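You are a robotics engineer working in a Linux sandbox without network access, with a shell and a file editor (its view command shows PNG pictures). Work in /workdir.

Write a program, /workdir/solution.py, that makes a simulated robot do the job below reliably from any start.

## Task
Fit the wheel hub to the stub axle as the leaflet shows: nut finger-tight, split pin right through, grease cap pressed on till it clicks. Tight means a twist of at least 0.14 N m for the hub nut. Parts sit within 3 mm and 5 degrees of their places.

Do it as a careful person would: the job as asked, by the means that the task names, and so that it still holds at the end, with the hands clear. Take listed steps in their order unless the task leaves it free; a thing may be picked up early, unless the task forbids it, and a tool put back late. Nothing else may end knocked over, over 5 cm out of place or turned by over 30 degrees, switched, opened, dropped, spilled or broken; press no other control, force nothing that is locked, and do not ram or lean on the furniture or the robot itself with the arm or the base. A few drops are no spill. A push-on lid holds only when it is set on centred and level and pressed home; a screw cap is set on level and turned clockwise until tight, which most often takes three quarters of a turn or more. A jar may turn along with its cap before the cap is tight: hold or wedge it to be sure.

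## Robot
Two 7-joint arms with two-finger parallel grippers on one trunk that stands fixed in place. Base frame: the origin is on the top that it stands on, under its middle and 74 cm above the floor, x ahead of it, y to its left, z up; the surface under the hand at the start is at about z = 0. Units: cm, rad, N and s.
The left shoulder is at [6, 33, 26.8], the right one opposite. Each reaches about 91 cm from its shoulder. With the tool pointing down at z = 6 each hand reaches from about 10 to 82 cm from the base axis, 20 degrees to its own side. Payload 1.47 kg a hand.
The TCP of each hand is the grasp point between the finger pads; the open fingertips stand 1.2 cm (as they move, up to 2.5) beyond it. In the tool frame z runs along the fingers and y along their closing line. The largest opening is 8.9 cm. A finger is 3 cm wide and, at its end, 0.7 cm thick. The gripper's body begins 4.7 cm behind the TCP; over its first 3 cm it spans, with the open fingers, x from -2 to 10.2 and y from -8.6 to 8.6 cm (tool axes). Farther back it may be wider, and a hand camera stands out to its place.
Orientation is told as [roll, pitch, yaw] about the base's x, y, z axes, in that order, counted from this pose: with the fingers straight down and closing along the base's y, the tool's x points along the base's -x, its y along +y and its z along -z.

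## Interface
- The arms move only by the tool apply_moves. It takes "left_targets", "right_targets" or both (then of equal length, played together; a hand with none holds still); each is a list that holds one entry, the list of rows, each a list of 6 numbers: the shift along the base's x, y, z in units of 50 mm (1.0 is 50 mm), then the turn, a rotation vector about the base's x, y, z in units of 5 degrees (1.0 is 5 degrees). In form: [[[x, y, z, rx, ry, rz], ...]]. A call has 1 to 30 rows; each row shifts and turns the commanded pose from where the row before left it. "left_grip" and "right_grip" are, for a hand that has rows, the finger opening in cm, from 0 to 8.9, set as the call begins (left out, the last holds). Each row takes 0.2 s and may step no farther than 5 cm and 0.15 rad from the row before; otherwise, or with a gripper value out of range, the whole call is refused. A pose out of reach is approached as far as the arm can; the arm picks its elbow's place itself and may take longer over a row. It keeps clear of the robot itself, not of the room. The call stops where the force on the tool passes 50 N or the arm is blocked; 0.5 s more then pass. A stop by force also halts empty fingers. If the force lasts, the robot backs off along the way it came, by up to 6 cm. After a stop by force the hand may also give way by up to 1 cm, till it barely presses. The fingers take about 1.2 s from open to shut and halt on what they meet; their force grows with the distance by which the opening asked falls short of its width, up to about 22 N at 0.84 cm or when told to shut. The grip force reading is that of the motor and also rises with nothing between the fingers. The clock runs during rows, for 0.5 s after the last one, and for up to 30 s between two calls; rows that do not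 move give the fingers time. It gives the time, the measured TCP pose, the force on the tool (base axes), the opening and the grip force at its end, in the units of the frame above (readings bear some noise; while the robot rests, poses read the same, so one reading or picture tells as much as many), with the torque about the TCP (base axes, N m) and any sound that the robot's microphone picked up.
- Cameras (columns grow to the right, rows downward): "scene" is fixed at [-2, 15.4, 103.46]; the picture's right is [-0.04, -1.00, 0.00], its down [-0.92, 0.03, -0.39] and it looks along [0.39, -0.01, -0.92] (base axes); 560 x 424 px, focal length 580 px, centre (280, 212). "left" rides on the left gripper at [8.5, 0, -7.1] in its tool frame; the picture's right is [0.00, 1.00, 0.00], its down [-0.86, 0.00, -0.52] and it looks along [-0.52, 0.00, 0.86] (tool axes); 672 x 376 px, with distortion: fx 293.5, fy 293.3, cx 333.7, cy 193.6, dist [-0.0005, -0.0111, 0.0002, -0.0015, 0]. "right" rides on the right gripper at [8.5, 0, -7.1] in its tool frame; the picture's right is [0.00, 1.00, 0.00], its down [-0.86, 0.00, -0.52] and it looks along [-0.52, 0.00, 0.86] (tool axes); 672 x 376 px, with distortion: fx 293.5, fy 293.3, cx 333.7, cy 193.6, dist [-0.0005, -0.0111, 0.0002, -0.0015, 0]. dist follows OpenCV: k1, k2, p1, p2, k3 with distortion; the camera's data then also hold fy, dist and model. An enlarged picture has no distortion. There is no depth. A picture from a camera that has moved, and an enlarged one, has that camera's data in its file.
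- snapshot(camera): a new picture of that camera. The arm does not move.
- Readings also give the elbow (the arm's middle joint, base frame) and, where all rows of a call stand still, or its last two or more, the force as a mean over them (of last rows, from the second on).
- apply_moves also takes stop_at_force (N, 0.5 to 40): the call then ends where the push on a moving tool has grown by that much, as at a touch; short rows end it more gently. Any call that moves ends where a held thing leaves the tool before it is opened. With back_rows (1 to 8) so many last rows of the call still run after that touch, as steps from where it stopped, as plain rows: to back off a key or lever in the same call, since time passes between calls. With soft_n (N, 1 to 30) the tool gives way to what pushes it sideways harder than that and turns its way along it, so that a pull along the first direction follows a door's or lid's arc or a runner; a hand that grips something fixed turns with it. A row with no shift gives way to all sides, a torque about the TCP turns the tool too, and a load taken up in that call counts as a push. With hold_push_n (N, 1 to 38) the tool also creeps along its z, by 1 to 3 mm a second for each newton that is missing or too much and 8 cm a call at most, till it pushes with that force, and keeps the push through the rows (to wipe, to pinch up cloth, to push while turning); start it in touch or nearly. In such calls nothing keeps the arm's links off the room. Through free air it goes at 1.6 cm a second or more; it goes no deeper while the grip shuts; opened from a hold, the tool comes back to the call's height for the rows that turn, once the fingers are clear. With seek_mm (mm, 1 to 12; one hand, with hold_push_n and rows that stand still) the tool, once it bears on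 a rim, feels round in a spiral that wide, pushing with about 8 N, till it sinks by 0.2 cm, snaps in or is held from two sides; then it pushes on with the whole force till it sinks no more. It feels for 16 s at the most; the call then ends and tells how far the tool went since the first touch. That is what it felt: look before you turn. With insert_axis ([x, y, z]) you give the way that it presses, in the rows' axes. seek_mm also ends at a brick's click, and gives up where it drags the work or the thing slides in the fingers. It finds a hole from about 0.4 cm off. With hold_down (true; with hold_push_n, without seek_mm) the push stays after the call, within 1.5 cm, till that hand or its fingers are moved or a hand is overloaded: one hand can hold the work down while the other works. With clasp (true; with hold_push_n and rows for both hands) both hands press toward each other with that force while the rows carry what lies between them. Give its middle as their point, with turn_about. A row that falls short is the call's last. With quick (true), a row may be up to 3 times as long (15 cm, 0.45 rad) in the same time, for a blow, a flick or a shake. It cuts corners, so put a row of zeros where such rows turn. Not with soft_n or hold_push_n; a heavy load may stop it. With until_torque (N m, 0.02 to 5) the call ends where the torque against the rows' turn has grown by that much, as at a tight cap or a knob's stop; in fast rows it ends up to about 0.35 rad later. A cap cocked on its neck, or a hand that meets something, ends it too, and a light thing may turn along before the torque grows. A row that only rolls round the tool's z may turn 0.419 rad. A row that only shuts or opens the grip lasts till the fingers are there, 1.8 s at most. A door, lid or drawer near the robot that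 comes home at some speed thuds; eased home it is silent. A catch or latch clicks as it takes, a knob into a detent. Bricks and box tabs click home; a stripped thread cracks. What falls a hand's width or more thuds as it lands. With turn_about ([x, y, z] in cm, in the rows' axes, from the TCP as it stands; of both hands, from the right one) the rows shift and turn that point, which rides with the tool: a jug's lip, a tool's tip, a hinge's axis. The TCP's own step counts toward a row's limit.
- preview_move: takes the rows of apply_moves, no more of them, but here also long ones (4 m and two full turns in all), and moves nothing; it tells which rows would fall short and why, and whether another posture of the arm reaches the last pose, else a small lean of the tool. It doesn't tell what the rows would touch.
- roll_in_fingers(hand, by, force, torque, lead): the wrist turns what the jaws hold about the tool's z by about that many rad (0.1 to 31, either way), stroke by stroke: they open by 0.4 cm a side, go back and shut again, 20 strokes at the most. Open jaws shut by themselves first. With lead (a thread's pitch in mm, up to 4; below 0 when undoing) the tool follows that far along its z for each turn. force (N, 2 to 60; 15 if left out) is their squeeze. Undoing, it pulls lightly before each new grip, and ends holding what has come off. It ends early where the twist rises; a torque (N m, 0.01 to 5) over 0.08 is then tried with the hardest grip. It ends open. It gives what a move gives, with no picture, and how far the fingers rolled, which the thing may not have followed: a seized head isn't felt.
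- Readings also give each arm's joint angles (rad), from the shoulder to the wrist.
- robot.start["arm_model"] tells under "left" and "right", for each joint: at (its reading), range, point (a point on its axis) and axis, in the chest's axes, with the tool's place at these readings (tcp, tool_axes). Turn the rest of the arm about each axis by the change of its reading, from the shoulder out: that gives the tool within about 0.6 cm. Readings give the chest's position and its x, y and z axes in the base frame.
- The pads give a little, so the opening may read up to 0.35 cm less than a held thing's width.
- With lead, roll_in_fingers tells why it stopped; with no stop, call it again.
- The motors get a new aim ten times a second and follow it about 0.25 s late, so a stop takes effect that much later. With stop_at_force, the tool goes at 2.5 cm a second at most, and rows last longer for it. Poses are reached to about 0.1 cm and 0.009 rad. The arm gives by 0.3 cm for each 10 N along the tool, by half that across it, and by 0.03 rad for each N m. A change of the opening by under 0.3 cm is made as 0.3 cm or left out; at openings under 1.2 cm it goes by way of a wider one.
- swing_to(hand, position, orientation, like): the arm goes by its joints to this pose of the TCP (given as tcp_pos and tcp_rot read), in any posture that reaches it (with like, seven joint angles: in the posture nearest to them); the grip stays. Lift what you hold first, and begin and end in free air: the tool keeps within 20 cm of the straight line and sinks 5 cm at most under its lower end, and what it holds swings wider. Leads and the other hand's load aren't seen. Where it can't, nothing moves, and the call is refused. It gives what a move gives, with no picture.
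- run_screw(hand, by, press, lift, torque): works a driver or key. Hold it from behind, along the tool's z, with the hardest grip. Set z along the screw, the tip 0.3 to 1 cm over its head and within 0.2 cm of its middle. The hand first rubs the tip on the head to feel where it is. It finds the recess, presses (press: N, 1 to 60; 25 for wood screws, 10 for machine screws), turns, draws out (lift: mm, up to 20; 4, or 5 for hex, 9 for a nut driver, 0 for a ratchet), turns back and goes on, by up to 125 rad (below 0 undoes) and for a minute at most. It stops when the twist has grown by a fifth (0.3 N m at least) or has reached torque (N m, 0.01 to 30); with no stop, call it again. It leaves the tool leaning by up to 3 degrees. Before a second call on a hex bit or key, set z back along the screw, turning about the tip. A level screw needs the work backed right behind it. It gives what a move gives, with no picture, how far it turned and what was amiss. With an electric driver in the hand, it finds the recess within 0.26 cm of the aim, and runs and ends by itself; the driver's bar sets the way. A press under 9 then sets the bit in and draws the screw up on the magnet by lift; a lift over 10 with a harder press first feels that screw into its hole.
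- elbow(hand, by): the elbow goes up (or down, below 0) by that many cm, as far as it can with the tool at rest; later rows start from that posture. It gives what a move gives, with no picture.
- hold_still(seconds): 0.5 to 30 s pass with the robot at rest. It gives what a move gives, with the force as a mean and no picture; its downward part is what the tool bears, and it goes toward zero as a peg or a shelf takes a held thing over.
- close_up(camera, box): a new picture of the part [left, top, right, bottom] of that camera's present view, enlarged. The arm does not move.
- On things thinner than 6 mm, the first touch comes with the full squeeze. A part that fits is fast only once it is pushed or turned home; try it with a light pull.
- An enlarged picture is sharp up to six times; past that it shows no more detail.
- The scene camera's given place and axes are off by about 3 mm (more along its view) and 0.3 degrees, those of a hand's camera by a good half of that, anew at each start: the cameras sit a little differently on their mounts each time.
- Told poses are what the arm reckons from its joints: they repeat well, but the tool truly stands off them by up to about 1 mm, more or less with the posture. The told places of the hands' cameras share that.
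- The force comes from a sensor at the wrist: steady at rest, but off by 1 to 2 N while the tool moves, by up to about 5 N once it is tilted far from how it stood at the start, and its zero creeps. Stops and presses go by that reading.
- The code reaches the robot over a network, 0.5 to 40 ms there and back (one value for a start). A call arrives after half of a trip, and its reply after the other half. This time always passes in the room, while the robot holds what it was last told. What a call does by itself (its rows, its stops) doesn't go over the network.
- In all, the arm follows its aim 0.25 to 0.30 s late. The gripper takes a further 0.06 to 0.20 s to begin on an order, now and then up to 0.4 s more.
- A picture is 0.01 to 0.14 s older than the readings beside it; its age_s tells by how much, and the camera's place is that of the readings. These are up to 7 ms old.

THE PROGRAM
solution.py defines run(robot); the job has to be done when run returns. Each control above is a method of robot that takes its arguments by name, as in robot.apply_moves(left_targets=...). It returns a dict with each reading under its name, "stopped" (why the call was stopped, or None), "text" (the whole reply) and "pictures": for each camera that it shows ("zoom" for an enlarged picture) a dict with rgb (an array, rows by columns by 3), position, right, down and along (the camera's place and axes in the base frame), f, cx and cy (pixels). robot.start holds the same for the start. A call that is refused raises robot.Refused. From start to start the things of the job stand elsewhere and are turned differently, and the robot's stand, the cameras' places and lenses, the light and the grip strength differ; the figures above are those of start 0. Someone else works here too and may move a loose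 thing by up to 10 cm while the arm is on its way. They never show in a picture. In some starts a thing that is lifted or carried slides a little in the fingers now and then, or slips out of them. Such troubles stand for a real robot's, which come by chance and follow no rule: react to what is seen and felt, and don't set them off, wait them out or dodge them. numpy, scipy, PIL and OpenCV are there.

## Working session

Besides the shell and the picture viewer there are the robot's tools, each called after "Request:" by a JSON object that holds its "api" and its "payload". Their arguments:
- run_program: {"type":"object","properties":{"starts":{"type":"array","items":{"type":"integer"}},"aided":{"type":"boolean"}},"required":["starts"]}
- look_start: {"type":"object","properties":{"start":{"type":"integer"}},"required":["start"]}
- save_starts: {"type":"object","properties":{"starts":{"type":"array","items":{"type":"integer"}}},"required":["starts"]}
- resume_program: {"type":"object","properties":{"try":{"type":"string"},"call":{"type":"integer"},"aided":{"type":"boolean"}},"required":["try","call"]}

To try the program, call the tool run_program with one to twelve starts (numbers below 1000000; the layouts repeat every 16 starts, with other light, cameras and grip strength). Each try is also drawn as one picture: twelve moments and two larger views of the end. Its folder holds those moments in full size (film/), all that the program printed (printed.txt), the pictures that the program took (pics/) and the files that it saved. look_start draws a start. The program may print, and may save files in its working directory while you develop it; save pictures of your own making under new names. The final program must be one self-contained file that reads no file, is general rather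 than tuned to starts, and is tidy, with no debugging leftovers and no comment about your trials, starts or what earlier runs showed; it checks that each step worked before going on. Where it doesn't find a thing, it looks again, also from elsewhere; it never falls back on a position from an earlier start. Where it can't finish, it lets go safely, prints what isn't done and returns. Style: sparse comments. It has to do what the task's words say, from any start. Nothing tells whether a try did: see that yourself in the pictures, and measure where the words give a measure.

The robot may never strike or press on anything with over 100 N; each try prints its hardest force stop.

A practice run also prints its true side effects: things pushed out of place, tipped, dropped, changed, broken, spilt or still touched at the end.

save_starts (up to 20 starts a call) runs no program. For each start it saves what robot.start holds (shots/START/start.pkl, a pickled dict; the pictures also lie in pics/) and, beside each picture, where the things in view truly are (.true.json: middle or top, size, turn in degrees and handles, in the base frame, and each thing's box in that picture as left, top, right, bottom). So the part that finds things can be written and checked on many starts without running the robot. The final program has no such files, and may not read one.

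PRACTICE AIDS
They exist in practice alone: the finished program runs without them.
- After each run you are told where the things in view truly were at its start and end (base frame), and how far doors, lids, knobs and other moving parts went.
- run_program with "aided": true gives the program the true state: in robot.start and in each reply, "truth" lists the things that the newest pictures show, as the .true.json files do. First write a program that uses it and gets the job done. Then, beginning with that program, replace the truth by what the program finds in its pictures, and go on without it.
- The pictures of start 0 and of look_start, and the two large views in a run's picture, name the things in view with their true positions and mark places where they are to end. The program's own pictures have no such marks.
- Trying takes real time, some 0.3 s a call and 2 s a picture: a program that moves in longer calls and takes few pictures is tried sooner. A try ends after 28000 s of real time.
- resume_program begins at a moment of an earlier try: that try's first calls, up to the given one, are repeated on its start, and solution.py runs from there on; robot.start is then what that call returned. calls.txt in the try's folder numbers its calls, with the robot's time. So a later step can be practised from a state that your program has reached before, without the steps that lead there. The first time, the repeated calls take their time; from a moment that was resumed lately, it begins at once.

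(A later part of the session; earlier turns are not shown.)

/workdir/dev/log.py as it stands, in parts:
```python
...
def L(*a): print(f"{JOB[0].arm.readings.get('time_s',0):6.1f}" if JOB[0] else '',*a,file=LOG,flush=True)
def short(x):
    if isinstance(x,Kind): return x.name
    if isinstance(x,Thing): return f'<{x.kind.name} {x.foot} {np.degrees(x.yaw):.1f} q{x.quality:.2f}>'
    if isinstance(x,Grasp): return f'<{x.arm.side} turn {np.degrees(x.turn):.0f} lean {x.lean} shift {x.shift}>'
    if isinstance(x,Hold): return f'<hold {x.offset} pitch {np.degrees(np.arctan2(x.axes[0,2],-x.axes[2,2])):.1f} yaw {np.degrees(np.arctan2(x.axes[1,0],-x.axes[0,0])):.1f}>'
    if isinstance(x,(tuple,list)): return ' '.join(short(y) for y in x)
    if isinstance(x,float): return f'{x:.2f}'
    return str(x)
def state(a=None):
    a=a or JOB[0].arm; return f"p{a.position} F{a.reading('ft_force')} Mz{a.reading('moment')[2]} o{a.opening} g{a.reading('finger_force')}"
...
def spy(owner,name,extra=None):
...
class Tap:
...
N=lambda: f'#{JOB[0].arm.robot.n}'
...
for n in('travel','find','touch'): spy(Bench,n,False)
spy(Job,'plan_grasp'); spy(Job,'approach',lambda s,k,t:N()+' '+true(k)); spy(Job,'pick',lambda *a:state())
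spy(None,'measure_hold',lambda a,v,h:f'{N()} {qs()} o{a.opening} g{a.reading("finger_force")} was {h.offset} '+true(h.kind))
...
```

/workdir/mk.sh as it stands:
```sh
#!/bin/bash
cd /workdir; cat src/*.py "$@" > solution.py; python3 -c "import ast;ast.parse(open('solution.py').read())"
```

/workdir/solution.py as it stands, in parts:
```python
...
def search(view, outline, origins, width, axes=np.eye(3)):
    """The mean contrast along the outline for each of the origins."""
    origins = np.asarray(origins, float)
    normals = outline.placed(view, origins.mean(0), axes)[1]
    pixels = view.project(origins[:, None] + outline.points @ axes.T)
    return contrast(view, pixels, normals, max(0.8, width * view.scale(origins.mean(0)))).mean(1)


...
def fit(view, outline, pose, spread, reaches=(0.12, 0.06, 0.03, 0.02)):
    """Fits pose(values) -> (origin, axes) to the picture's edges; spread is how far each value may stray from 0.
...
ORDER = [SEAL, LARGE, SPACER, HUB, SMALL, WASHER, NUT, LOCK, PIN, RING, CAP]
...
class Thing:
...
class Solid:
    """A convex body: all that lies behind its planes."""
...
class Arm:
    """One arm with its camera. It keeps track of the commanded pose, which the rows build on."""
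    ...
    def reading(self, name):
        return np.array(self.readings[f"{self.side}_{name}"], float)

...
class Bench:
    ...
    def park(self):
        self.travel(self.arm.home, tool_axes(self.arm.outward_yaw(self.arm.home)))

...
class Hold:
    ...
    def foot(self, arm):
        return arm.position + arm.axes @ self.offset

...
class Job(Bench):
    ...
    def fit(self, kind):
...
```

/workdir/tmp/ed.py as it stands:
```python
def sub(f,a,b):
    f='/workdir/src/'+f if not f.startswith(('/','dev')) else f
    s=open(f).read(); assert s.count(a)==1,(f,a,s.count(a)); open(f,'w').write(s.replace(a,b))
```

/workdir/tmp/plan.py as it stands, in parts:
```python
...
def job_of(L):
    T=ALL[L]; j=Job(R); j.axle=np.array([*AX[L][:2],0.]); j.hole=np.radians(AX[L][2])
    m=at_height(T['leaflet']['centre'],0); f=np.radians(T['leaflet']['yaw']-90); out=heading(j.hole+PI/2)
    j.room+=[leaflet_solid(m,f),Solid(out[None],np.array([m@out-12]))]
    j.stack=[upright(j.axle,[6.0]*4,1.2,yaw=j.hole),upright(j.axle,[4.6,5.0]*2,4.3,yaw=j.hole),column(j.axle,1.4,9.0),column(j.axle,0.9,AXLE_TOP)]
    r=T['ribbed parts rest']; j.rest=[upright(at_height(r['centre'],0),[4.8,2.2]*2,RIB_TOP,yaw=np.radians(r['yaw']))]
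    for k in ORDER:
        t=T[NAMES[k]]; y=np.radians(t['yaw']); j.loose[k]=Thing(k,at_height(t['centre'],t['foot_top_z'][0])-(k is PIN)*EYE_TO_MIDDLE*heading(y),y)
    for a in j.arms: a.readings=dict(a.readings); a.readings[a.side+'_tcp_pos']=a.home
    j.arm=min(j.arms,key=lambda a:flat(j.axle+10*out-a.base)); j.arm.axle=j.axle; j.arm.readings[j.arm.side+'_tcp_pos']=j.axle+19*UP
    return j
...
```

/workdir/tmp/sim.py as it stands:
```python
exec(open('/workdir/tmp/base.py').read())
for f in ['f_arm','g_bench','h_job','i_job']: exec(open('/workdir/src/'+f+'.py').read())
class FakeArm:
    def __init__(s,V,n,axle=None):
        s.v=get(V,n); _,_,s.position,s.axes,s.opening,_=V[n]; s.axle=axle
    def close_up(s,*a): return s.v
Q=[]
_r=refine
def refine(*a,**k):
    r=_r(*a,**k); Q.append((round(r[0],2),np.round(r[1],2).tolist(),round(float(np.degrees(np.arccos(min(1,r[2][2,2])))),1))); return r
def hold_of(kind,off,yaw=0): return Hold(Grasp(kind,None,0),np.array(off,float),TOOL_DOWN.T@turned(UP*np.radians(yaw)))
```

```bash
cd /workdir && sed -i "s/    r=T\['ribbed parts rest'\]; j.rest/    r=T.get('ribbed parts rest') or dict(centre=(np.array(T['split pin']['centre'])+T['thrust washer']['centre'])\/2,yaw=T['split pin']['yaw']); j.rest/" tmp/plan.py && python3 tmp/plan.py
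```

```text
L0 l [34. 13. 45.] | large lW l-0.65 gap2.0 q6 0.5 awk0.5 | pin l l0.15 gap1.6 q6 0.8 | ring l l0.1 gap2.0 q6 0.6
L1 r [ 33. -19. 135.] | seal r l0.2 gap2.2 q6 0.7 | large rW l-0.65 gap1.3 q6 1.4 awk0.4 | small r l0.2 gap1.1 q6 0.8 | pin r l0 gap3.4 q6 0.7 | cap r l-0.12 gap-0.1 q6 0.3 10s
L2 r [ 35. -27.  90.] | large rW l-0.65 gap2.0 q6 1.1 awk0.3 | nut r l0.4 gap-0.1 q6 0.7 6s | pin r l0 gap4.5 q6 0.4
L3 l [25 23 90] | seal l l0.3 gap-0.3 q6 0.9 4s | large lW l-0.65 gap2.2 q6 0.6 awk0.6 | nut l l0.1 gap0.8 q6 0.7 | pin l l0 gap4.5 q6 0.5
L4 r [ 37. -16. 135.] | large rW l-0.65 gap2.5 q6 0.7 awk0.4 | pin r l0 gap6.0 q6 0.7
L5 l [34. 20. 45.] | large lW l-0.65 gap6.2 q6 0.6 awk0.4 | nut l l0.1 gap0.6 q6 0.5 4s | pin l l0 gap0.3 q6 0.4 | ring l l-0.12 gap0.2 q6 0.3 8s
L6 r [ 37. -16. 135.] | large rW l-0.65 gap1.3 q6 0.9 awk0.4 | pin r l0 gap3.4 q6 0.9
L7 r [ 37. -16. 135.] | large rW l0.65 gap2.1 q6 1.0 awk0.0 | spacer r l0.1 gap2.4 q6 0.7 | pin r l0 gap1.0 q6 0.6
L8 r [ 37. -16. 135.] | large rW l-0.65 gap3.0 q6 0.8 awk0.4 | spacer r l0.2 gap3.8 q6 0.8 | small l l-0.12 gap-0.0 q6 0.7 8s | pin r l0 gap2.9 q6 0.5
L9 r [ 35 -27  90] | large rW l-0.65 gap0.7 q6 1.1 awk0.3 | nut r l0.2 gap3.1 q6 0.8 | lock r l-0.12 gap0.8 q6 0.3 5s | pin r l0 gap4.5 q6 0.4
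L10 r [ 30. -16. 135.] | large rW l-0.65 gap0.2 q6 1.0 awk0.3 | nut r l0 gap0.9 q6 0.4 3s | pin r l0 gap2.2 q6 0.6
L11 r [ 37. -16. 135.] | large rW l-0.65 gap2.3 q6 0.6 awk0.4 | spacer r l0.1 gap2.9 q6 0.7 | lock r l-0.12 gap0.5 q6 0.4 7s | pin r l0 gap4.5 q6 0.7
L12 r [ 35 -27  90] | large rW l-0.65 gap2.8 q6 0.5 awk0.4 | small r l0.2 gap2.2 q6 0.8 | pin r l0 gap4.5 q6 0.5 | ring r l0.4 gap-0.0 q6 0.7 5s
L13 r [ 30.  -8. 135.] | large rW l-0.65 gap2.4 q6 0.9 awk0.4 | small r l0.2 gap0.8 q6 0.6 3s | pin r l0 gap7.4 q6 0.5Traceback (most recent call last):
  File "/workdir/tmp/plan.py", line 20, in <module>
    j=job_of(L); o=f'L{L} {j.arm.side[0]} {np.round(AX[L])}'
  File "/workdir/tmp/plan.py", line 14, in job_of
    t=T[NAMES[k]]; y=np.radians(t['yaw']); j.loose[k]=Thing(k,at_height(t['centre'],t['foot_top_z'][0])-(k is PIN)*EYE_TO_MIDDLE*heading(y),y)
      ~^^^^^^^^^^
KeyError: 'split pin'
```

```bash
cd /workdir && python3 - <<'E'
exec(open('tmp/ed.py').read())
sub('dev/log.py',"return f'<{x.arm.side} turn","return f'<{x.arm.side}{\" WALL\"*x.by_wall} turn")
sub('dev/log.py',"spy(Job,'plan_grasp'); spy(Job,'approach'","spy(Bench,'get_free',lambda s:state()+str(s.arm.reading('joint angles'))); spy(Job,'retake',lambda *a:state())\nspy(Job,'plan_grasp'); spy(Job,'approach'")
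open('dev/log.py','a').write('''
def enc(x):
    if isinstance(x,Kind): return ('@kind',x.name)
    if isinstance(x,Thing): return ('@thing',enc(x.kind),x.foot.tolist(),float(x.yaw),float(x.quality))
    if isinstance(x,Solid): return ('@solid',x.normals.tolist(),x.offsets.tolist())
    if isinstance(x,np.ndarray): return ('@arr',x.tolist(),x.shape)
    if isinstance(x,dict): return ('@dict',[(enc(k),enc(v)) for k,v in x.items()])
    if isinstance(x,(list,tuple)): return ('@list',[enc(y) for y in x])
    return x.item() if isinstance(x,np.generic) else x
def dec(x):
    if not isinstance(x,tuple): return x
    t=x[0]
    if t=='@kind': return next(k for k in ORDER if k.name==x[1])
    if t=='@thing': return Thing(dec(x[1]),np.array(x[2]),x[3],x[4])
    if t=='@solid': return Solid(np.array(x[1]),np.array(x[2]))
    if t=='@arr': return np.array(x[1]).reshape(x[2])
    if t=='@dict': return {dec(k):dec(v) for k,v in x[1]}
    return [dec(y) for y in x[1]]
def dump(job,name):
    d={k:v for k,v in job.__dict__.items() if k not in('arms','arm')}; d['i']=job.arms.index(job.arm); d['n']=job.arm.robot.n; d['A']=[]
    for a in job.arms:
        e={k:v for k,v in a.__dict__.items() if k not in('robot','readings','lens')}; e['lens']={k:v for k,v in a.lens.items() if k!='rgb'}
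        e['readings']={k:v for k,v in a.readings.items() if k not in('pictures','truth')}; d['A'].append(e)
    open(f'state_{name}.txt','w').write(repr(enc(d)))
def restore(robot,text):
    d=dec(eval(text)); job=Job.__new__(Job); tap=Tap(robot); tap.n=d.pop('n'); job.arms=[]
    for e in d.pop('A'):
        a=Arm.__new__(Arm); a.__dict__.update(e); a.robot=tap; a.lens['rgb']=np.zeros((376,672,3),np.uint8); job.arms.append(a)
    job.arm=job.arms[d.pop('i')]; job.__dict__.update(d); JOB[0]=job; return job
_fit=Job.fit
def fit_(s,k):
    dump(s,k.name.split()[-2]+k.name.split()[-1]); L('state',k.name,N()); return _fit(s,k)
Job.fit=fit_
''')
E
cat > dev/rs <<'E'
#!/bin/bash
# rs RUN statename driver.py : builds a resume program; prints the call to resume at
cd /workdir; f=$(ls runs/$1*/state_*$2*.txt | head -1)
python3 - "$f" <<'P'
import sys,re
t=open(sys.argv[1]).read(); open('/workdir/tmp/state.py','w').write('\nSTATE='+repr(t)+'\n'); print(sys.argv[1],'call',re.search(r"\('n', (\d+)\)",t).group(1))
P
./mk.sh dev/log.py tmp/state.py ${3:-dev/go_on.py}
E
chmod +x dev/rs
cat > dev/go_on.py <<'E'


def run(robot):
    job = restore(robot, STATE)
    try:
        for kind in list(job.to_fit): job.fit(kind)
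    except Trouble as trouble: print('Stopped', trouble)
    job.park()
E
./mk.sh dev/log.py; python3 -m pyflakes solution.py 2>/dev/null | head
```

```text
(no output)
```

Request:
{"api": "run_program", "payload": {"starts": [33,34,35,36,37,39,40,42,44,45,46,47], "aided": true}}

```text
start 33: the program ran to its end; ended at 1347 s after 994 calls; force stops 0; side effects: none; picture: runs/037_start33/film.png
truly, at the start (base frame, cm): brown grease seal middle [10.9, -18.9, 0.4], turned 91.0 degrees; large taper bearing middle [25.4, 5.6, 0.8], turned 139.0 degrees; black bearing spacer middle [26.6, -24.0, 1.1], turned -148.0 degrees; wheel hub middle [28.7, -8.5, 2.7], turned -29.0 degrees; small taper bearing middle [19.6, -29.3, 0.7], turned 65.0 degrees; thrust washer middle [55.1, -36.1, 1.5], turned -13.0 degrees; slotted nut lock middle [45.3, -50.9, 0.9], turned 125.0 degrees; split pin middle [61.2, -37.5, 1.5], turned -13.0 degrees; orange centring ring middle [39.3, -38.3, 0.5], turned -68.0 degrees; hub nut middle [35.3, -49.0, 0.5], turned 42.0 degrees; grease cap middle [42.5, -13.0, 1.9], turned -44.0 degrees; leaflet middle [56.7, -4.3, 13.3], turned -43.0 degrees
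truly, at the end (base frame, cm): brown grease seal middle [33.2, -19.1, 4.6], turned 46.0 degrees; large taper bearing middle [33.2, -19.1, 5.8], turned -156.0 degrees; black bearing spacer middle [33.2, -19.1, 7.6], turned 32.0 degrees; wheel hub middle [33.2, -19.2, 7.8], turned -135.0 degrees; small taper bearing middle [33.2, -19.1, 9.5], turned 142.0 degrees; thrust washer middle [33.2, -19.1, 10.4], turned 38.0 degrees; slotted nut lock middle [33.2, -19.2, 11.9], turned -165.0 degrees; split pin middle [36.3, -18.9, 8.3], turned -98.0 degrees; orange centring ring middle [33.3, -19.2, 10.3], turned 118.0 degrees; hub nut middle [33.2, -19.1, 11.2], turned 105.0 degrees; grease cap middle [42.5, -13.0, 1.9], turned -44.0 degrees
TROUBLE 74.4 the hand could not get at the grease seal
TROUBLE 199.2 the large bearing does not go down the axle
TROUBLE 261.0 the large bearing does not sit in its place
TROUBLE 274.6 the large bearing is not in the hand as it should be
TROUBLE 680.2 the centring ring does not go down the axle
TROUBLE 786.5 the centring ring does not go down the axle
TROUBLE 818.5 the fingers missed the centring ring
TROUBLE 917.7 the centring ring does not go down the axle
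TROUBLE 1032.9 the centring ring does not go down the axle
TROUBLE 1146.3 the centring ring does not go down the axle
TROUBLE 1250.2 the centring ring does not sit in its place
TROUBLE 1334.5 the centring ring does not go down the axle
Stopped: the centring ring does not go down the axle. Not fitted: centring ring, grease cap.

start 34: the program ran to its end; ended at 334 s after 238 calls; force stops 0; side effects: none; picture: runs/037_start34/film.png
truly, at the start (base frame, cm): brown grease seal middle [28.4, 16.0, 0.4], turned 12.0 degrees; large taper bearing middle [17.5, -20.6, 0.8], turned -170.0 degrees; black bearing spacer middle [21.1, -13.2, 1.1], turned -130.0 degrees; wheel hub middle [42.2, -8.3, 2.7], turned 63.0 degrees; small taper bearing middle [24.1, 6.3, 0.7], turned -98.0 degrees; thrust washer middle [31.2, -54.2, 1.5], turned -120.0 degrees; slotted nut lock middle [42.2, -44.5, 0.9], turned 127.0 degrees; orange centring ring middle [45.5, -52.2, 0.5], turned -73.0 degrees; hub nut middle [21.3, -29.2, 0.5], turned 98.0 degrees; grease cap middle [34.0, -44.3, 1.9], turned 136.0 degrees; ribbed parts rest middle [29.5, -57.0, 0.7], turned -120.0 degrees; leaflet middle [62.6, -29.1, 13.3], turned -94.0 degrees
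truly, at the end (base frame, cm): brown grease seal middle [35.0, -27.0, 4.6], turned -52.0 degrees; large taper bearing middle [35.1, -27.0, 8.4], turned -84.0 degrees; black bearing spacer middle [21.1, -13.2, 1.1], turned -130.0 degrees; wheel hub middle [42.2, -8.3, 2.7], turned 63.0 degrees; small taper bearing middle [24.1, 6.3, 0.7], turned -98.0 degrees; thrust washer middle [31.2, -54.2, 1.5], turned -120.0 degrees; slotted nut lock middle [42.2, -44.5, 0.9], turned 127.0 degrees; split pin middle [28.1, -59.5, 1.5], turned -120.0 degrees; orange centring ring middle [45.5, -52.2, 0.5], turned -73.0 degrees; hub nut middle [21.3, -29.2, 0.5], turned 98.0 degrees; grease cap middle [34.0, -44.3, 1.9], turned 136.0 degrees
TROUBLE 156.1 the large bearing does not sit in its place
TROUBLE 169.2 the large bearing is not in the hand as it should be
TROUBLE 187.1 the large bearing is not in the hand as it should be
TROUBLE 204.1 the large bearing is not in the hand as it should be
TROUBLE 222.0 the large bearing is not in the hand as it should be
TROUBLE 240.8 the large bearing is not in the hand as it should be
TROUBLE 326.8 the large bearing was not found
Stopped: the large bearing was not found. Not fitted: large bearing, bearing spacer, wheel hub, small bearing, thrust washer, hub nut, nut lock, split pin, centring ring, grease cap.

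start 35: the program ran to its end; ended at 635 s after 443 calls; force stops 0; side effects: none; picture: runs/037_start35/film.png
truly, at the start (base frame, cm): brown grease seal middle [14.5, 24.8, 0.4], turned -71.0 degrees; large taper bearing middle [37.4, 47.8, 0.8], turned 4.0 degrees; black bearing spacer middle [30.0, 44.7, 1.1], turned 105.0 degrees; wheel hub middle [29.5, 33.2, 2.7], turned -29.0 degrees; thrust washer middle [22.0, 3.4, 1.5], turned -118.0 degrees; slotted nut lock middle [11.5, -4.0, 0.9], turned -28.0 degrees; split pin middle [19.0, -2.0, 1.5], turned -118.0 degrees; orange centring ring middle [25.1, -12.9, 0.5], turned 69.0 degrees; hub nut middle [4.7, 17.2, 0.5], turned -38.0 degrees; grease cap middle [20.3, 13.5, 1.9], turned -40.0 degrees; leaflet middle [52.9, 17.7, 13.3], turned -100.0 degrees; ribbed parts rest middle [20.4, 0.5, 0.7], turned -118.0 degrees
truly, at the end (base frame, cm): wheel hub middle [24.9, 23.0, 7.8], turned -92.0 degrees; small taper bearing middle [25.0, 23.0, 9.5], turned -82.0 degrees; thrust washer middle [25.0, 23.0, 10.4], turned -25.0 degrees; slotted nut lock middle [25.0, 23.0, 11.9], turned -30.0 degrees; split pin middle [25.0, 23.2, 12.2], turned -90.0 degrees; orange centring ring middle [24.9, 23.0, 8.6], turned -142.0 degrees; grease cap middle [24.9, 22.9, 11.8], turned 50.0 degrees
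TROUBLE 139.7 the large bearing does not sit in its place
TROUBLE 154.4 the large bearing is not in the hand as it should be
TROUBLE 181.1 the large bearing is not in the hand as it should be
TROUBLE 541.5 the left arm was held up on its way

start 36: the program ran to its end; ended at 608 s after 413 calls; force stops 0; side effects: none; picture: runs/037_start36/film.png
truly, at the start (base frame, cm): brown grease seal middle [21.5, -21.1, 0.4], turned -90.0 degrees; large taper bearing middle [18.7, -1.3, 0.8], turned -144.0 degrees; black bearing spacer middle [17.5, -10.9, 1.1], turned -33.0 degrees; wheel hub middle [33.2, -4.7, 2.7], turned 96.0 degrees; small taper bearing middle [14.2, 13.0, 0.7], turned 156.0 degrees; thrust washer middle [58.4, -31.8, 1.5], turned -52.0 degrees; slotted nut lock middle [42.3, -43.3, 0.9], turned 137.0 degrees; split pin middle [62.2, -36.7, 1.5], turned -52.0 degrees; orange centring ring middle [74.3, -28.6, 0.5], turned 37.0 degrees; hub nut middle [42.0, -36.3, 0.5], turned -85.0 degrees; grease cap middle [33.7, -28.4, 1.9], turned -53.0 degrees; leaflet middle [58.0, 4.6, 13.3], turned -50.0 degrees; ribbed parts rest middle [60.4, -34.4, 0.7], turned -52.0 degrees
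truly, at the end (base frame, cm): brown grease seal middle [36.8, -15.6, 4.6], turned -83.0 degrees; large taper bearing middle [36.7, -15.6, 5.8], turned 91.0 degrees; black bearing spacer middle [36.8, -15.6, 7.6], turned -52.0 degrees; wheel hub middle [36.7, -15.6, 7.8], turned 43.0 degrees; small taper bearing middle [36.8, -15.6, 9.5], turned 98.0 degrees; thrust washer middle [36.7, -15.6, 10.4], turned 19.0 degrees; slotted nut lock middle [36.7, -15.6, 11.9], turned -163.0 degrees; orange centring ring middle [36.8, -15.6, 8.6], turned 77.0 degrees; hub nut middle [36.8, -15.6, 11.2], turned -15.0 degrees; grease cap middle [36.7, -15.6, 11.6], turned 83.0 degrees
TROUBLE 146.7 the large bearing does not sit in its place
TROUBLE 173.5 the large bearing is not in the hand as it should be
TROUBLE 192.0 the large bearing is not in the hand as it should be

start 37: the program ran to its end; ended at 403 s after 325 calls; force stops 0; side effects: none; picture: runs/037_start37/film.png
truly, at the start (base frame, cm): brown grease seal middle [26.1, 48.0, 0.4], turned 19.0 degrees; large taper bearing middle [44.4, 38.7, 0.8], turned 136.0 degrees; black bearing spacer middle [26.3, 36.0, 1.1], turned -104.0 degrees; wheel hub middle [49.8, 24.4, 2.7], turned 132.0 degrees; small taper bearing middle [60.0, 33.7, 0.7], turned 122.0 degrees; thrust washer middle [13.9, 8.5, 1.5], turned -114.0 degrees; split pin middle [11.4, 2.9, 1.5], turned -114.0 degrees; orange centring ring middle [40.1, 8.9, 0.5], turned 174.0 degrees; hub nut middle [37.2, 27.0, 0.5], turned -26.0 degrees; grease cap middle [24.3, 13.6, 1.9], turned -123.0 degrees; leaflet middle [54.7, -0.2, 13.3], turned -132.0 degrees; ribbed parts rest middle [12.6, 5.5, 0.7], turned -114.0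 degrees
truly, at the end (base frame, cm): brown grease seal middle [34.0, 19.8, 4.6], turned -101.0 degrees; large taper bearing middle [33.9, 19.8, 5.8], turned 8.0 degrees; black bearing spacer middle [26.3, 36.0, 1.1], turned -104.0 degrees; wheel hub middle [49.8, 24.4, 2.7], turned 132.0 degrees; small taper bearing middle [60.0, 33.7, 0.7], turned 122.0 degrees; thrust washer middle [13.9, 8.5, 1.5], turned -114.0 degrees; slotted nut lock middle [12.4, 16.3, 0.9], turned 165.0 degrees; split pin middle [11.4, 2.9, 1.5], turned -114.0 degrees; orange centring ring middle [40.1, 8.9, 0.5], turned 174.0 degrees; hub nut middle [37.2, 27.0, 0.5], turned -26.0 degrees; grease cap middle [24.3, 13.6, 1.9], turned -123.0 degrees
TROUBLE 86.1 the fingers missed the grease seal
TROUBLE 200.1 the large bearing is not in the hand as it should be
TROUBLE 258.7 the large bearing does not sit in its place
TROUBLE 272.6 the large bearing is not in the hand as it should be
TROUBLE 292.0 the large bearing is not in the hand as it should be
TROUBLE 336.9 the large bearing does not sit in its place
TROUBLE 350.6 the large bearing is not in the hand as it should be
TROUBLE 369.5 the large bearing is not in the hand as it should be
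TROUBLE 389.3 the large bearing is not in the hand as it should be
Stopped: the large bearing is not in the hand as it should be. Not fitted: large bearing, bearing spacer, wheel hub, small bearing, thrust washer, hub nut, nut lock, split pin, centring ring, grease cap.

start 39: the program ran to its end; ended at 531 s after 357 calls; force stops 0; side effects: none; picture: runs/037_start39/film.png
truly, at the start (base frame, cm): brown grease seal middle [26.7, -18.1, 0.4], turned 151.0 degrees; black bearing spacer middle [11.5, -19.3, 1.1], turned -115.0 degrees; wheel hub middle [27.9, 3.3, 2.7], turned 34.0 degrees; small taper bearing middle [14.9, -3.3, 0.7], turned 116.0 degrees; thrust washer middle [50.9, -18.5, 1.5], turned -17.0 degrees; slotted nut lock middle [38.1, -4.1, 0.9], turned 54.0 degrees; split pin middle [56.9, -20.2, 1.5], turned -17.0 degrees; orange centring ring middle [72.2, -32.8, 0.5], turned 132.0 degrees; hub nut middle [35.2, -33.4, 0.5], turned 145.0 degrees; grease cap middle [39.2, -26.3, 1.9], turned 57.0 degrees; leaflet middle [62.0, -1.6, 13.3], turned -52.0 degrees; ribbed parts rest middle [54.1, -19.4, 0.7], turned -17.0 degrees
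truly, at the end (base frame, cm): brown grease seal middle [36.7, -15.6, 4.6], turned -37.0 degrees; large taper bearing middle [36.7, -15.6, 5.8], turned -79.0 degrees; black bearing spacer middle [36.7, -15.6, 7.6], turned -135.0 degrees; wheel hub middle [36.7, -15.6, 7.8], turned 43.0 degrees; small taper bearing middle [36.8, -15.6, 9.5], turned 142.0 degrees; thrust washer middle [36.7, -15.6, 10.4], turned 73.0 degrees; slotted nut lock middle [36.8, -15.5, 11.9], turned 14.0 degrees; orange centring ring middle [72.2, -32.8, 0.5], turned 132.0 degrees; hub nut middle [36.8, -15.6, 11.2], turned -75.0 degrees; grease cap middle [39.2, -26.3, 1.9], turned 57.0 degrees
TROUBLE 140.4 the large bearing does not sit in its place
TROUBLE 233.6 the large bearing does not go down the axle
TROUBLE 509.3 there is no room to take the split pin
TROUBLE 511.2 there is no room to take the split pin
TROUBLE 513.0 there is no room to take the split pin
TROUBLE 514.8 there is no room to take the split pin
TROUBLE 516.6 there is no room to take the split pin
TROUBLE 518.4 there is no room to take the split pin
TROUBLE 520.1 there is no room to take the split pin
TROUBLE 521.9 there is no room to take the split pin
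Stopped: there is no room to take the split pin. Not fitted: split pin, centring ring, grease cap.

start 40: the program ran to its end; ended at 1085 s after 767 calls; force stops 0; side effects: none; picture: runs/037_start40/film.png
truly, at the start (base frame, cm): brown grease seal middle [23.2, 19.7, 0.4], turned -66.0 degrees; large taper bearing middle [25.2, -19.8, 0.8], turned 165.0 degrees; black bearing spacer middle [16.3, -23.6, 1.1], turned 88.0 degrees; wheel hub middle [23.7, 0.9, 2.7], turned 83.0 degrees; small taper bearing middle [45.5, -4.4, 0.7], turned -126.0 degrees; thrust washer middle [43.4, -23.3, 1.5], turned -36.0 degrees; slotted nut lock middle [69.7, -32.2, 0.9], turned 18.0 degrees; split pin middle [48.3, -27.0, 1.5], turned -36.0 degrees; orange centring ring middle [45.6, -39.5, 0.5], turned 99.0 degrees; hub nut middle [36.5, -30.7, 0.5], turned -22.0 degrees; grease cap middle [50.9, -16.2, 1.9], turned 118.0 degrees; leaflet middle [60.0, 1.4, 13.3], turned -45.0 degrees; ribbed parts rest middle [46.0, -25.3, 0.7], turned -36.0 degrees
truly, at the end (base frame, cm): brown grease seal middle [36.7, -15.6, 4.6], turned -94.0 degrees; large taper bearing middle [36.7, -15.6, 5.8], turned -160.0 degrees; black bearing spacer middle [36.8, -15.6, 7.6], turned 87.0 degrees; wheel hub middle [36.7, -15.6, 7.8], turned 43.0 degrees; small taper bearing middle [36.7, -15.6, 9.5], turned 50.0 degrees; thrust washer middle [36.8, -15.5, 10.4], turned 54.0 degrees; slotted nut lock middle [36.7, -15.6, 11.9], turned 75.0 degrees; split pin middle [36.7, -15.6, 12.2], turned -46.0 degrees; orange centring ring middle [36.7, -15.6, 8.6], turned 45.0 degrees; hub nut middle [36.8, -15.6, 11.2], turned 105.0 degrees; grease cap middle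 [36.7, -15.6, 11.6], turned -152.0 degrees
TROUBLE 550.8 the centring ring does not go down the axle
TROUBLE 659.2 the centring ring does not go down the axle
TROUBLE 763.9 the centring ring does not go down the axle
TROUBLE 871.6 the centring ring does not go down the axle
TROUBLE 980.1 the centring ring does not go down the axle

start 42: the program ran to its end; ended at 261 s after 183 calls; force stops 0; side effects: none; picture: runs/037_start42/film.png
truly, at the start (base frame, cm): brown grease seal middle [9.9, 9.3, 0.4], turned 87.0 degrees; large taper bearing middle [19.2, -23.9, 0.8], turned -95.0 degrees; wheel hub middle [21.5, 1.5, 2.7], turned 74.0 degrees; small taper bearing middle [21.1, 19.9, 0.7], turned -66.0 degrees; thrust washer middle [53.2, -28.7, 1.5], turned -75.0 degrees; slotted nut lock middle [23.4, -34.4, 0.9], turned 36.0 degrees; split pin middle [54.7, -34.7, 1.5], turned -75.0 degrees; orange centring ring middle [48.6, -48.4, 0.5], turned 129.0 degrees; hub nut middle [34.9, -21.6, 0.5], turned 110.0 degrees; grease cap middle [44.9, -19.7, 1.9], turned 90.0 degrees; leaflet middle [52.8, 0.4, 13.3], turned -43.0 degrees; ribbed parts rest middle [54.0, -31.9, 0.7], turned -75.0 degrees
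truly, at the end (base frame, cm): brown grease seal middle [29.9, -15.3, 5.1], turned -168.0 degrees; large taper bearing middle [19.2, -23.9, 0.8], turned -95.0 degrees; black bearing spacer middle [16.3, -13.0, 1.1], turned -49.0 degrees; wheel hub middle [21.5, 1.5, 2.7], turned 74.0 degrees; small taper bearing middle [21.1, 19.9, 0.7], turned -66.0 degrees; thrust washer middle [53.2, -28.7, 1.5], turned -75.0 degrees; slotted nut lock middle [23.4, -34.4, 0.9], turned 36.0 degrees; split pin middle [54.7, -34.7, 1.5], turned -75.0 degrees; orange centring ring middle [48.6, -48.4, 0.5], turned 129.0 degrees; hub nut middle [34.9, -21.6, 0.5], turned 110.0 degrees; grease cap middle [44.9, -19.7, 1.9], turned 90.0 degrees
TROUBLE 90.9 the hand could not get at the grease seal
TROUBLE 148.4 the grease seal is not in the hand as it should be
TROUBLE 165.1 the fingers missed the grease seal
TROUBLE 182.1 the fingers missed the grease seal
TROUBLE 199.0 the fingers missed the grease seal
TROUBLE 215.4 the fingers missed the grease seal
TROUBLE 234.0 the fingers missed the grease seal
TROUBLE 252.3 the fingers missed the grease seal
Stopped: the fingers missed the grease seal. Not fitted: grease seal, large bearing, bearing spacer, wheel hub, small bearing, thrust washer, hub nut, nut lock, split pin, centring ring, grease cap.

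start 44: the program ran to its end; ended at 604 s after 397 calls; force stops 0; side effects: none; picture: runs/037_start44/film.png
truly, at the start (base frame, cm): brown grease seal middle [14.7, -6.4, 0.4], turned -11.0 degrees; large taper bearing middle [42.5, 7.7, 0.8], turned -37.0 degrees; black bearing spacer middle [19.4, -17.9, 1.1], turned -1.0 degrees; wheel hub middle [40.9, -11.0, 2.7], turned -163.0 degrees; small taper bearing middle [6.8, -20.9, 0.7], turned 69.0 degrees; thrust washer middle [42.6, -48.3, 1.5], turned -98.0 degrees; slotted nut lock middle [29.6, -57.7, 0.9], turned -114.0 degrees; split pin middle [41.8, -54.4, 1.5], turned -98.0 degrees; orange centring ring middle [21.1, -28.2, 0.5], turned -53.0 degrees; hub nut middle [31.1, -37.7, 0.5], turned 123.0 degrees; grease cap middle [42.0, -37.8, 1.9], turned 174.0 degrees; ribbed parts rest middle [42.2, -51.5, 0.7], turned -98.0 degrees; leaflet middle [63.1, -29.9, 13.3], turned -81.0 degrees
truly, at the end (base frame, cm): brown grease seal middle [35.0, -27.0, 4.6], turned -32.0 degrees; large taper bearing middle [35.0, -27.0, 5.8], turned -58.0 degrees; black bearing spacer middle [35.0, -27.0, 7.6], turned -51.0 degrees; wheel hub middle [35.0, -27.0, 7.8], turned 92.0 degrees; thrust washer middle [35.0, -27.0, 10.4], turned -25.0 degrees; slotted nut lock middle [35.0, -26.9, 11.9], turned -29.0 degrees; split pin middle [35.0, -26.8, 12.2], turned -88.0 degrees; orange centring ring middle [35.0, -27.0, 8.6], turned -158.0 degrees; hub nut middle [35.0, -27.0, 11.2], turned -120.0 degrees; grease cap middle [35.0, -27.0, 11.8], turned -136.0 degrees
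TROUBLE 134.0 the large bearing does not sit in its place
TROUBLE 510.4 the hand could not get at the centring ring

start 45: the program ran to its end; ended at 222 s after 168 calls; force stops 0; side effects: none; picture: runs/037_start45/film.png
truly, at the start (base frame, cm): brown grease seal middle [14.7, -14.1, 0.4], turned -85.0 degrees; large taper bearing middle [23.7, -24.7, 0.8], turned 64.0 degrees; black bearing spacer middle [17.2, 12.5, 1.1], turned -51.0 degrees; wheel hub middle [23.0, 2.7, 2.7], turned 59.0 degrees; small taper bearing middle [8.2, 4.2, 0.7], turned 36.0 degrees; thrust washer middle [46.6, -32.1, 1.5], turned -72.0 degrees; slotted nut lock middle [29.4, -19.8, 0.9], turned 3.0 degrees; split pin middle [48.5, -38.0, 1.5], turned -72.0 degrees; orange centring ring middle [62.2, -28.0, 0.5], turned 29.0 degrees; hub nut middle [35.1, -22.6, 0.5], turned -109.0 degrees; grease cap middle [44.9, -12.7, 1.9], turned 86.0 degrees; leaflet middle [56.9, 4.1, 13.3], turned -55.0 degrees; ribbed parts rest middle [47.6, -35.3, 0.7], turned -72.0 degrees
truly, at the end (base frame, cm): brown grease seal middle [29.7, -8.5, 4.6], turned -112.0 degrees; large taper bearing middle [31.5, 3.4, 2.2], turned 139.0 degrees; black bearing spacer middle [17.2, 12.5, 1.1], turned -51.0 degrees; wheel hub middle [23.0, 2.7, 2.7], turned 59.0 degrees; small taper bearing middle [8.2, 4.2, 0.7], turned 36.0 degrees; thrust washer middle [46.6, -32.1, 1.5], turned -72.0 degrees; slotted nut lock middle [29.4, -19.8, 0.9], turned 3.0 degrees; split pin middle [48.5, -38.0, 1.5], turned -72.0 degrees; orange centring ring middle [62.2, -28.0, 0.5], turned 29.0 degrees; hub nut middle [35.1, -22.6, 0.5], turned -109.0 degrees; grease cap middle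 [44.9, -12.7, 1.9], turned 86.0 degrees
TROUBLE 130.3 the large bearing does not sit in its place
TROUBLE 152.2 the large bearing is not in the hand as it should be
TROUBLE 215.9 the large bearing was not found
Stopped: the large bearing was not found. Not fitted: large bearing, bearing spacer, wheel hub, small bearing, thrust washer, hub nut, nut lock, split pin, centring ring, grease cap.

start 46: the program ran to its end; ended at 1272 s after 908 calls; force stops 0; side effects: none; picture: runs/037_start46/film.png
truly, at the start (base frame, cm): brown grease seal middle [21.5, 26.3, 0.4], turned -40.0 degrees; large taper bearing middle [67.8, 35.9, 0.8], turned 151.0 degrees; black bearing spacer middle [45.2, 34.3, 1.1], turned -121.0 degrees; wheel hub middle [53.0, 27.3, 2.7], turned 133.0 degrees; small taper bearing middle [25.9, 46.1, 0.7], turned 32.0 degrees; thrust washer middle [20.2, 12.2, 1.5], turned -139.0 degrees; slotted nut lock middle [39.4, 14.4, 0.9], turned -54.0 degrees; orange centring ring middle [19.5, -19.7, 0.5], turned 62.0 degrees; hub nut middle [10.4, 12.7, 0.5], turned 129.0 degrees; grease cap middle [32.8, 8.3, 1.9], turned -87.0 degrees; leaflet middle [55.0, 3.1, 13.3], turned -133.0 degrees
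truly, at the end (base frame, cm): brown grease seal middle [33.9, 19.8, 4.6], turned 137.0 degrees; wheel hub middle [33.9, 19.8, 7.8], turned 42.0 degrees; small taper bearing middle [33.9, 19.8, 9.5], turned -47.0 degrees; thrust washer middle [33.9, 19.8, 10.4], turned -63.0 degrees; slotted nut lock middle [33.9, 19.7, 11.9], turned -14.0 degrees; split pin middle [34.0, 19.8, 12.2], turned -135.0 degrees; orange centring ring middle [33.9, 19.8, 8.6], turned 23.0 degrees; grease cap middle [33.9, 19.8, 11.6], turned -6.0 degrees
TROUBLE 84.0 the fingers missed the grease seal
TROUBLE 206.0 the large bearing does not go down the axle
TROUBLE 299.0 the large bearing does not go down the axle
TROUBLE 335.9 the left arm was held up on its way
TROUBLE 367.2 the large bearing does not sit in its place
TROUBLE 381.9 the large bearing is not in the hand as it should be
TROUBLE 783.6 the centring ring does not go down the axle
TROUBLE 908.6 the centring ring does not go down the axle
TROUBLE 1035.1 the centring ring does not go down the axle
TROUBLE 1158.4 the centring ring does not go down the axle

start 47: the program ran to its end; ended at 609 s after 400 calls; force stops 0; side effects: none; picture: runs/037_start47/film.png
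truly, at the start (base frame, cm): brown grease seal middle [23.4, -19.8, 0.4], turned 163.0 degrees; large taper bearing middle [31.5, -1.8, 0.8], turned 69.0 degrees; black bearing spacer middle [3.4, 13.4, 1.1], turned -46.0 degrees; wheel hub middle [20.8, 4.6, 2.7], turned -60.0 degrees; small taper bearing middle [32.3, -24.9, 0.7], turned -74.0 degrees; thrust washer middle [53.9, -25.0, 1.5], turned -59.0 degrees; slotted nut lock middle [43.5, -31.4, 0.9], turned 25.0 degrees; split pin middle [57.1, -30.3, 1.5], turned -59.0 degrees; orange centring ring middle [68.6, -36.8, 0.5], turned -178.0 degrees; hub nut middle [42.4, -24.8, 0.5], turned 58.0 degrees; grease cap middle [46.3, -14.5, 1.9], turned 61.0 degrees; leaflet middle [51.9, 4.3, 13.3], turned -51.0 degrees
truly, at the end (base frame, cm): brown grease seal middle [33.3, -12.1, 4.6], turned -32.0 degrees; large taper bearing middle [33.2, -12.0, 5.8], turned 126.0 degrees; black bearing spacer middle [33.2, -12.0, 7.6], turned 169.0 degrees; wheel hub middle [33.2, -12.0, 7.8], turned -43.0 degrees; small taper bearing middle [33.2, -12.0, 9.5], turned -37.0 degrees; slotted nut lock middle [33.2, -12.0, 11.9], turned 75.0 degrees; orange centring ring middle [33.2, -12.0, 8.6], turned -128.0 degrees; hub nut middle [33.2, -12.0, 11.2], turned 165.0 degrees; grease cap middle [33.2, -12.0, 11.6], turned 137.0 degrees
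TROUBLE 196.8 the hand could not get at the bearing spacer
```

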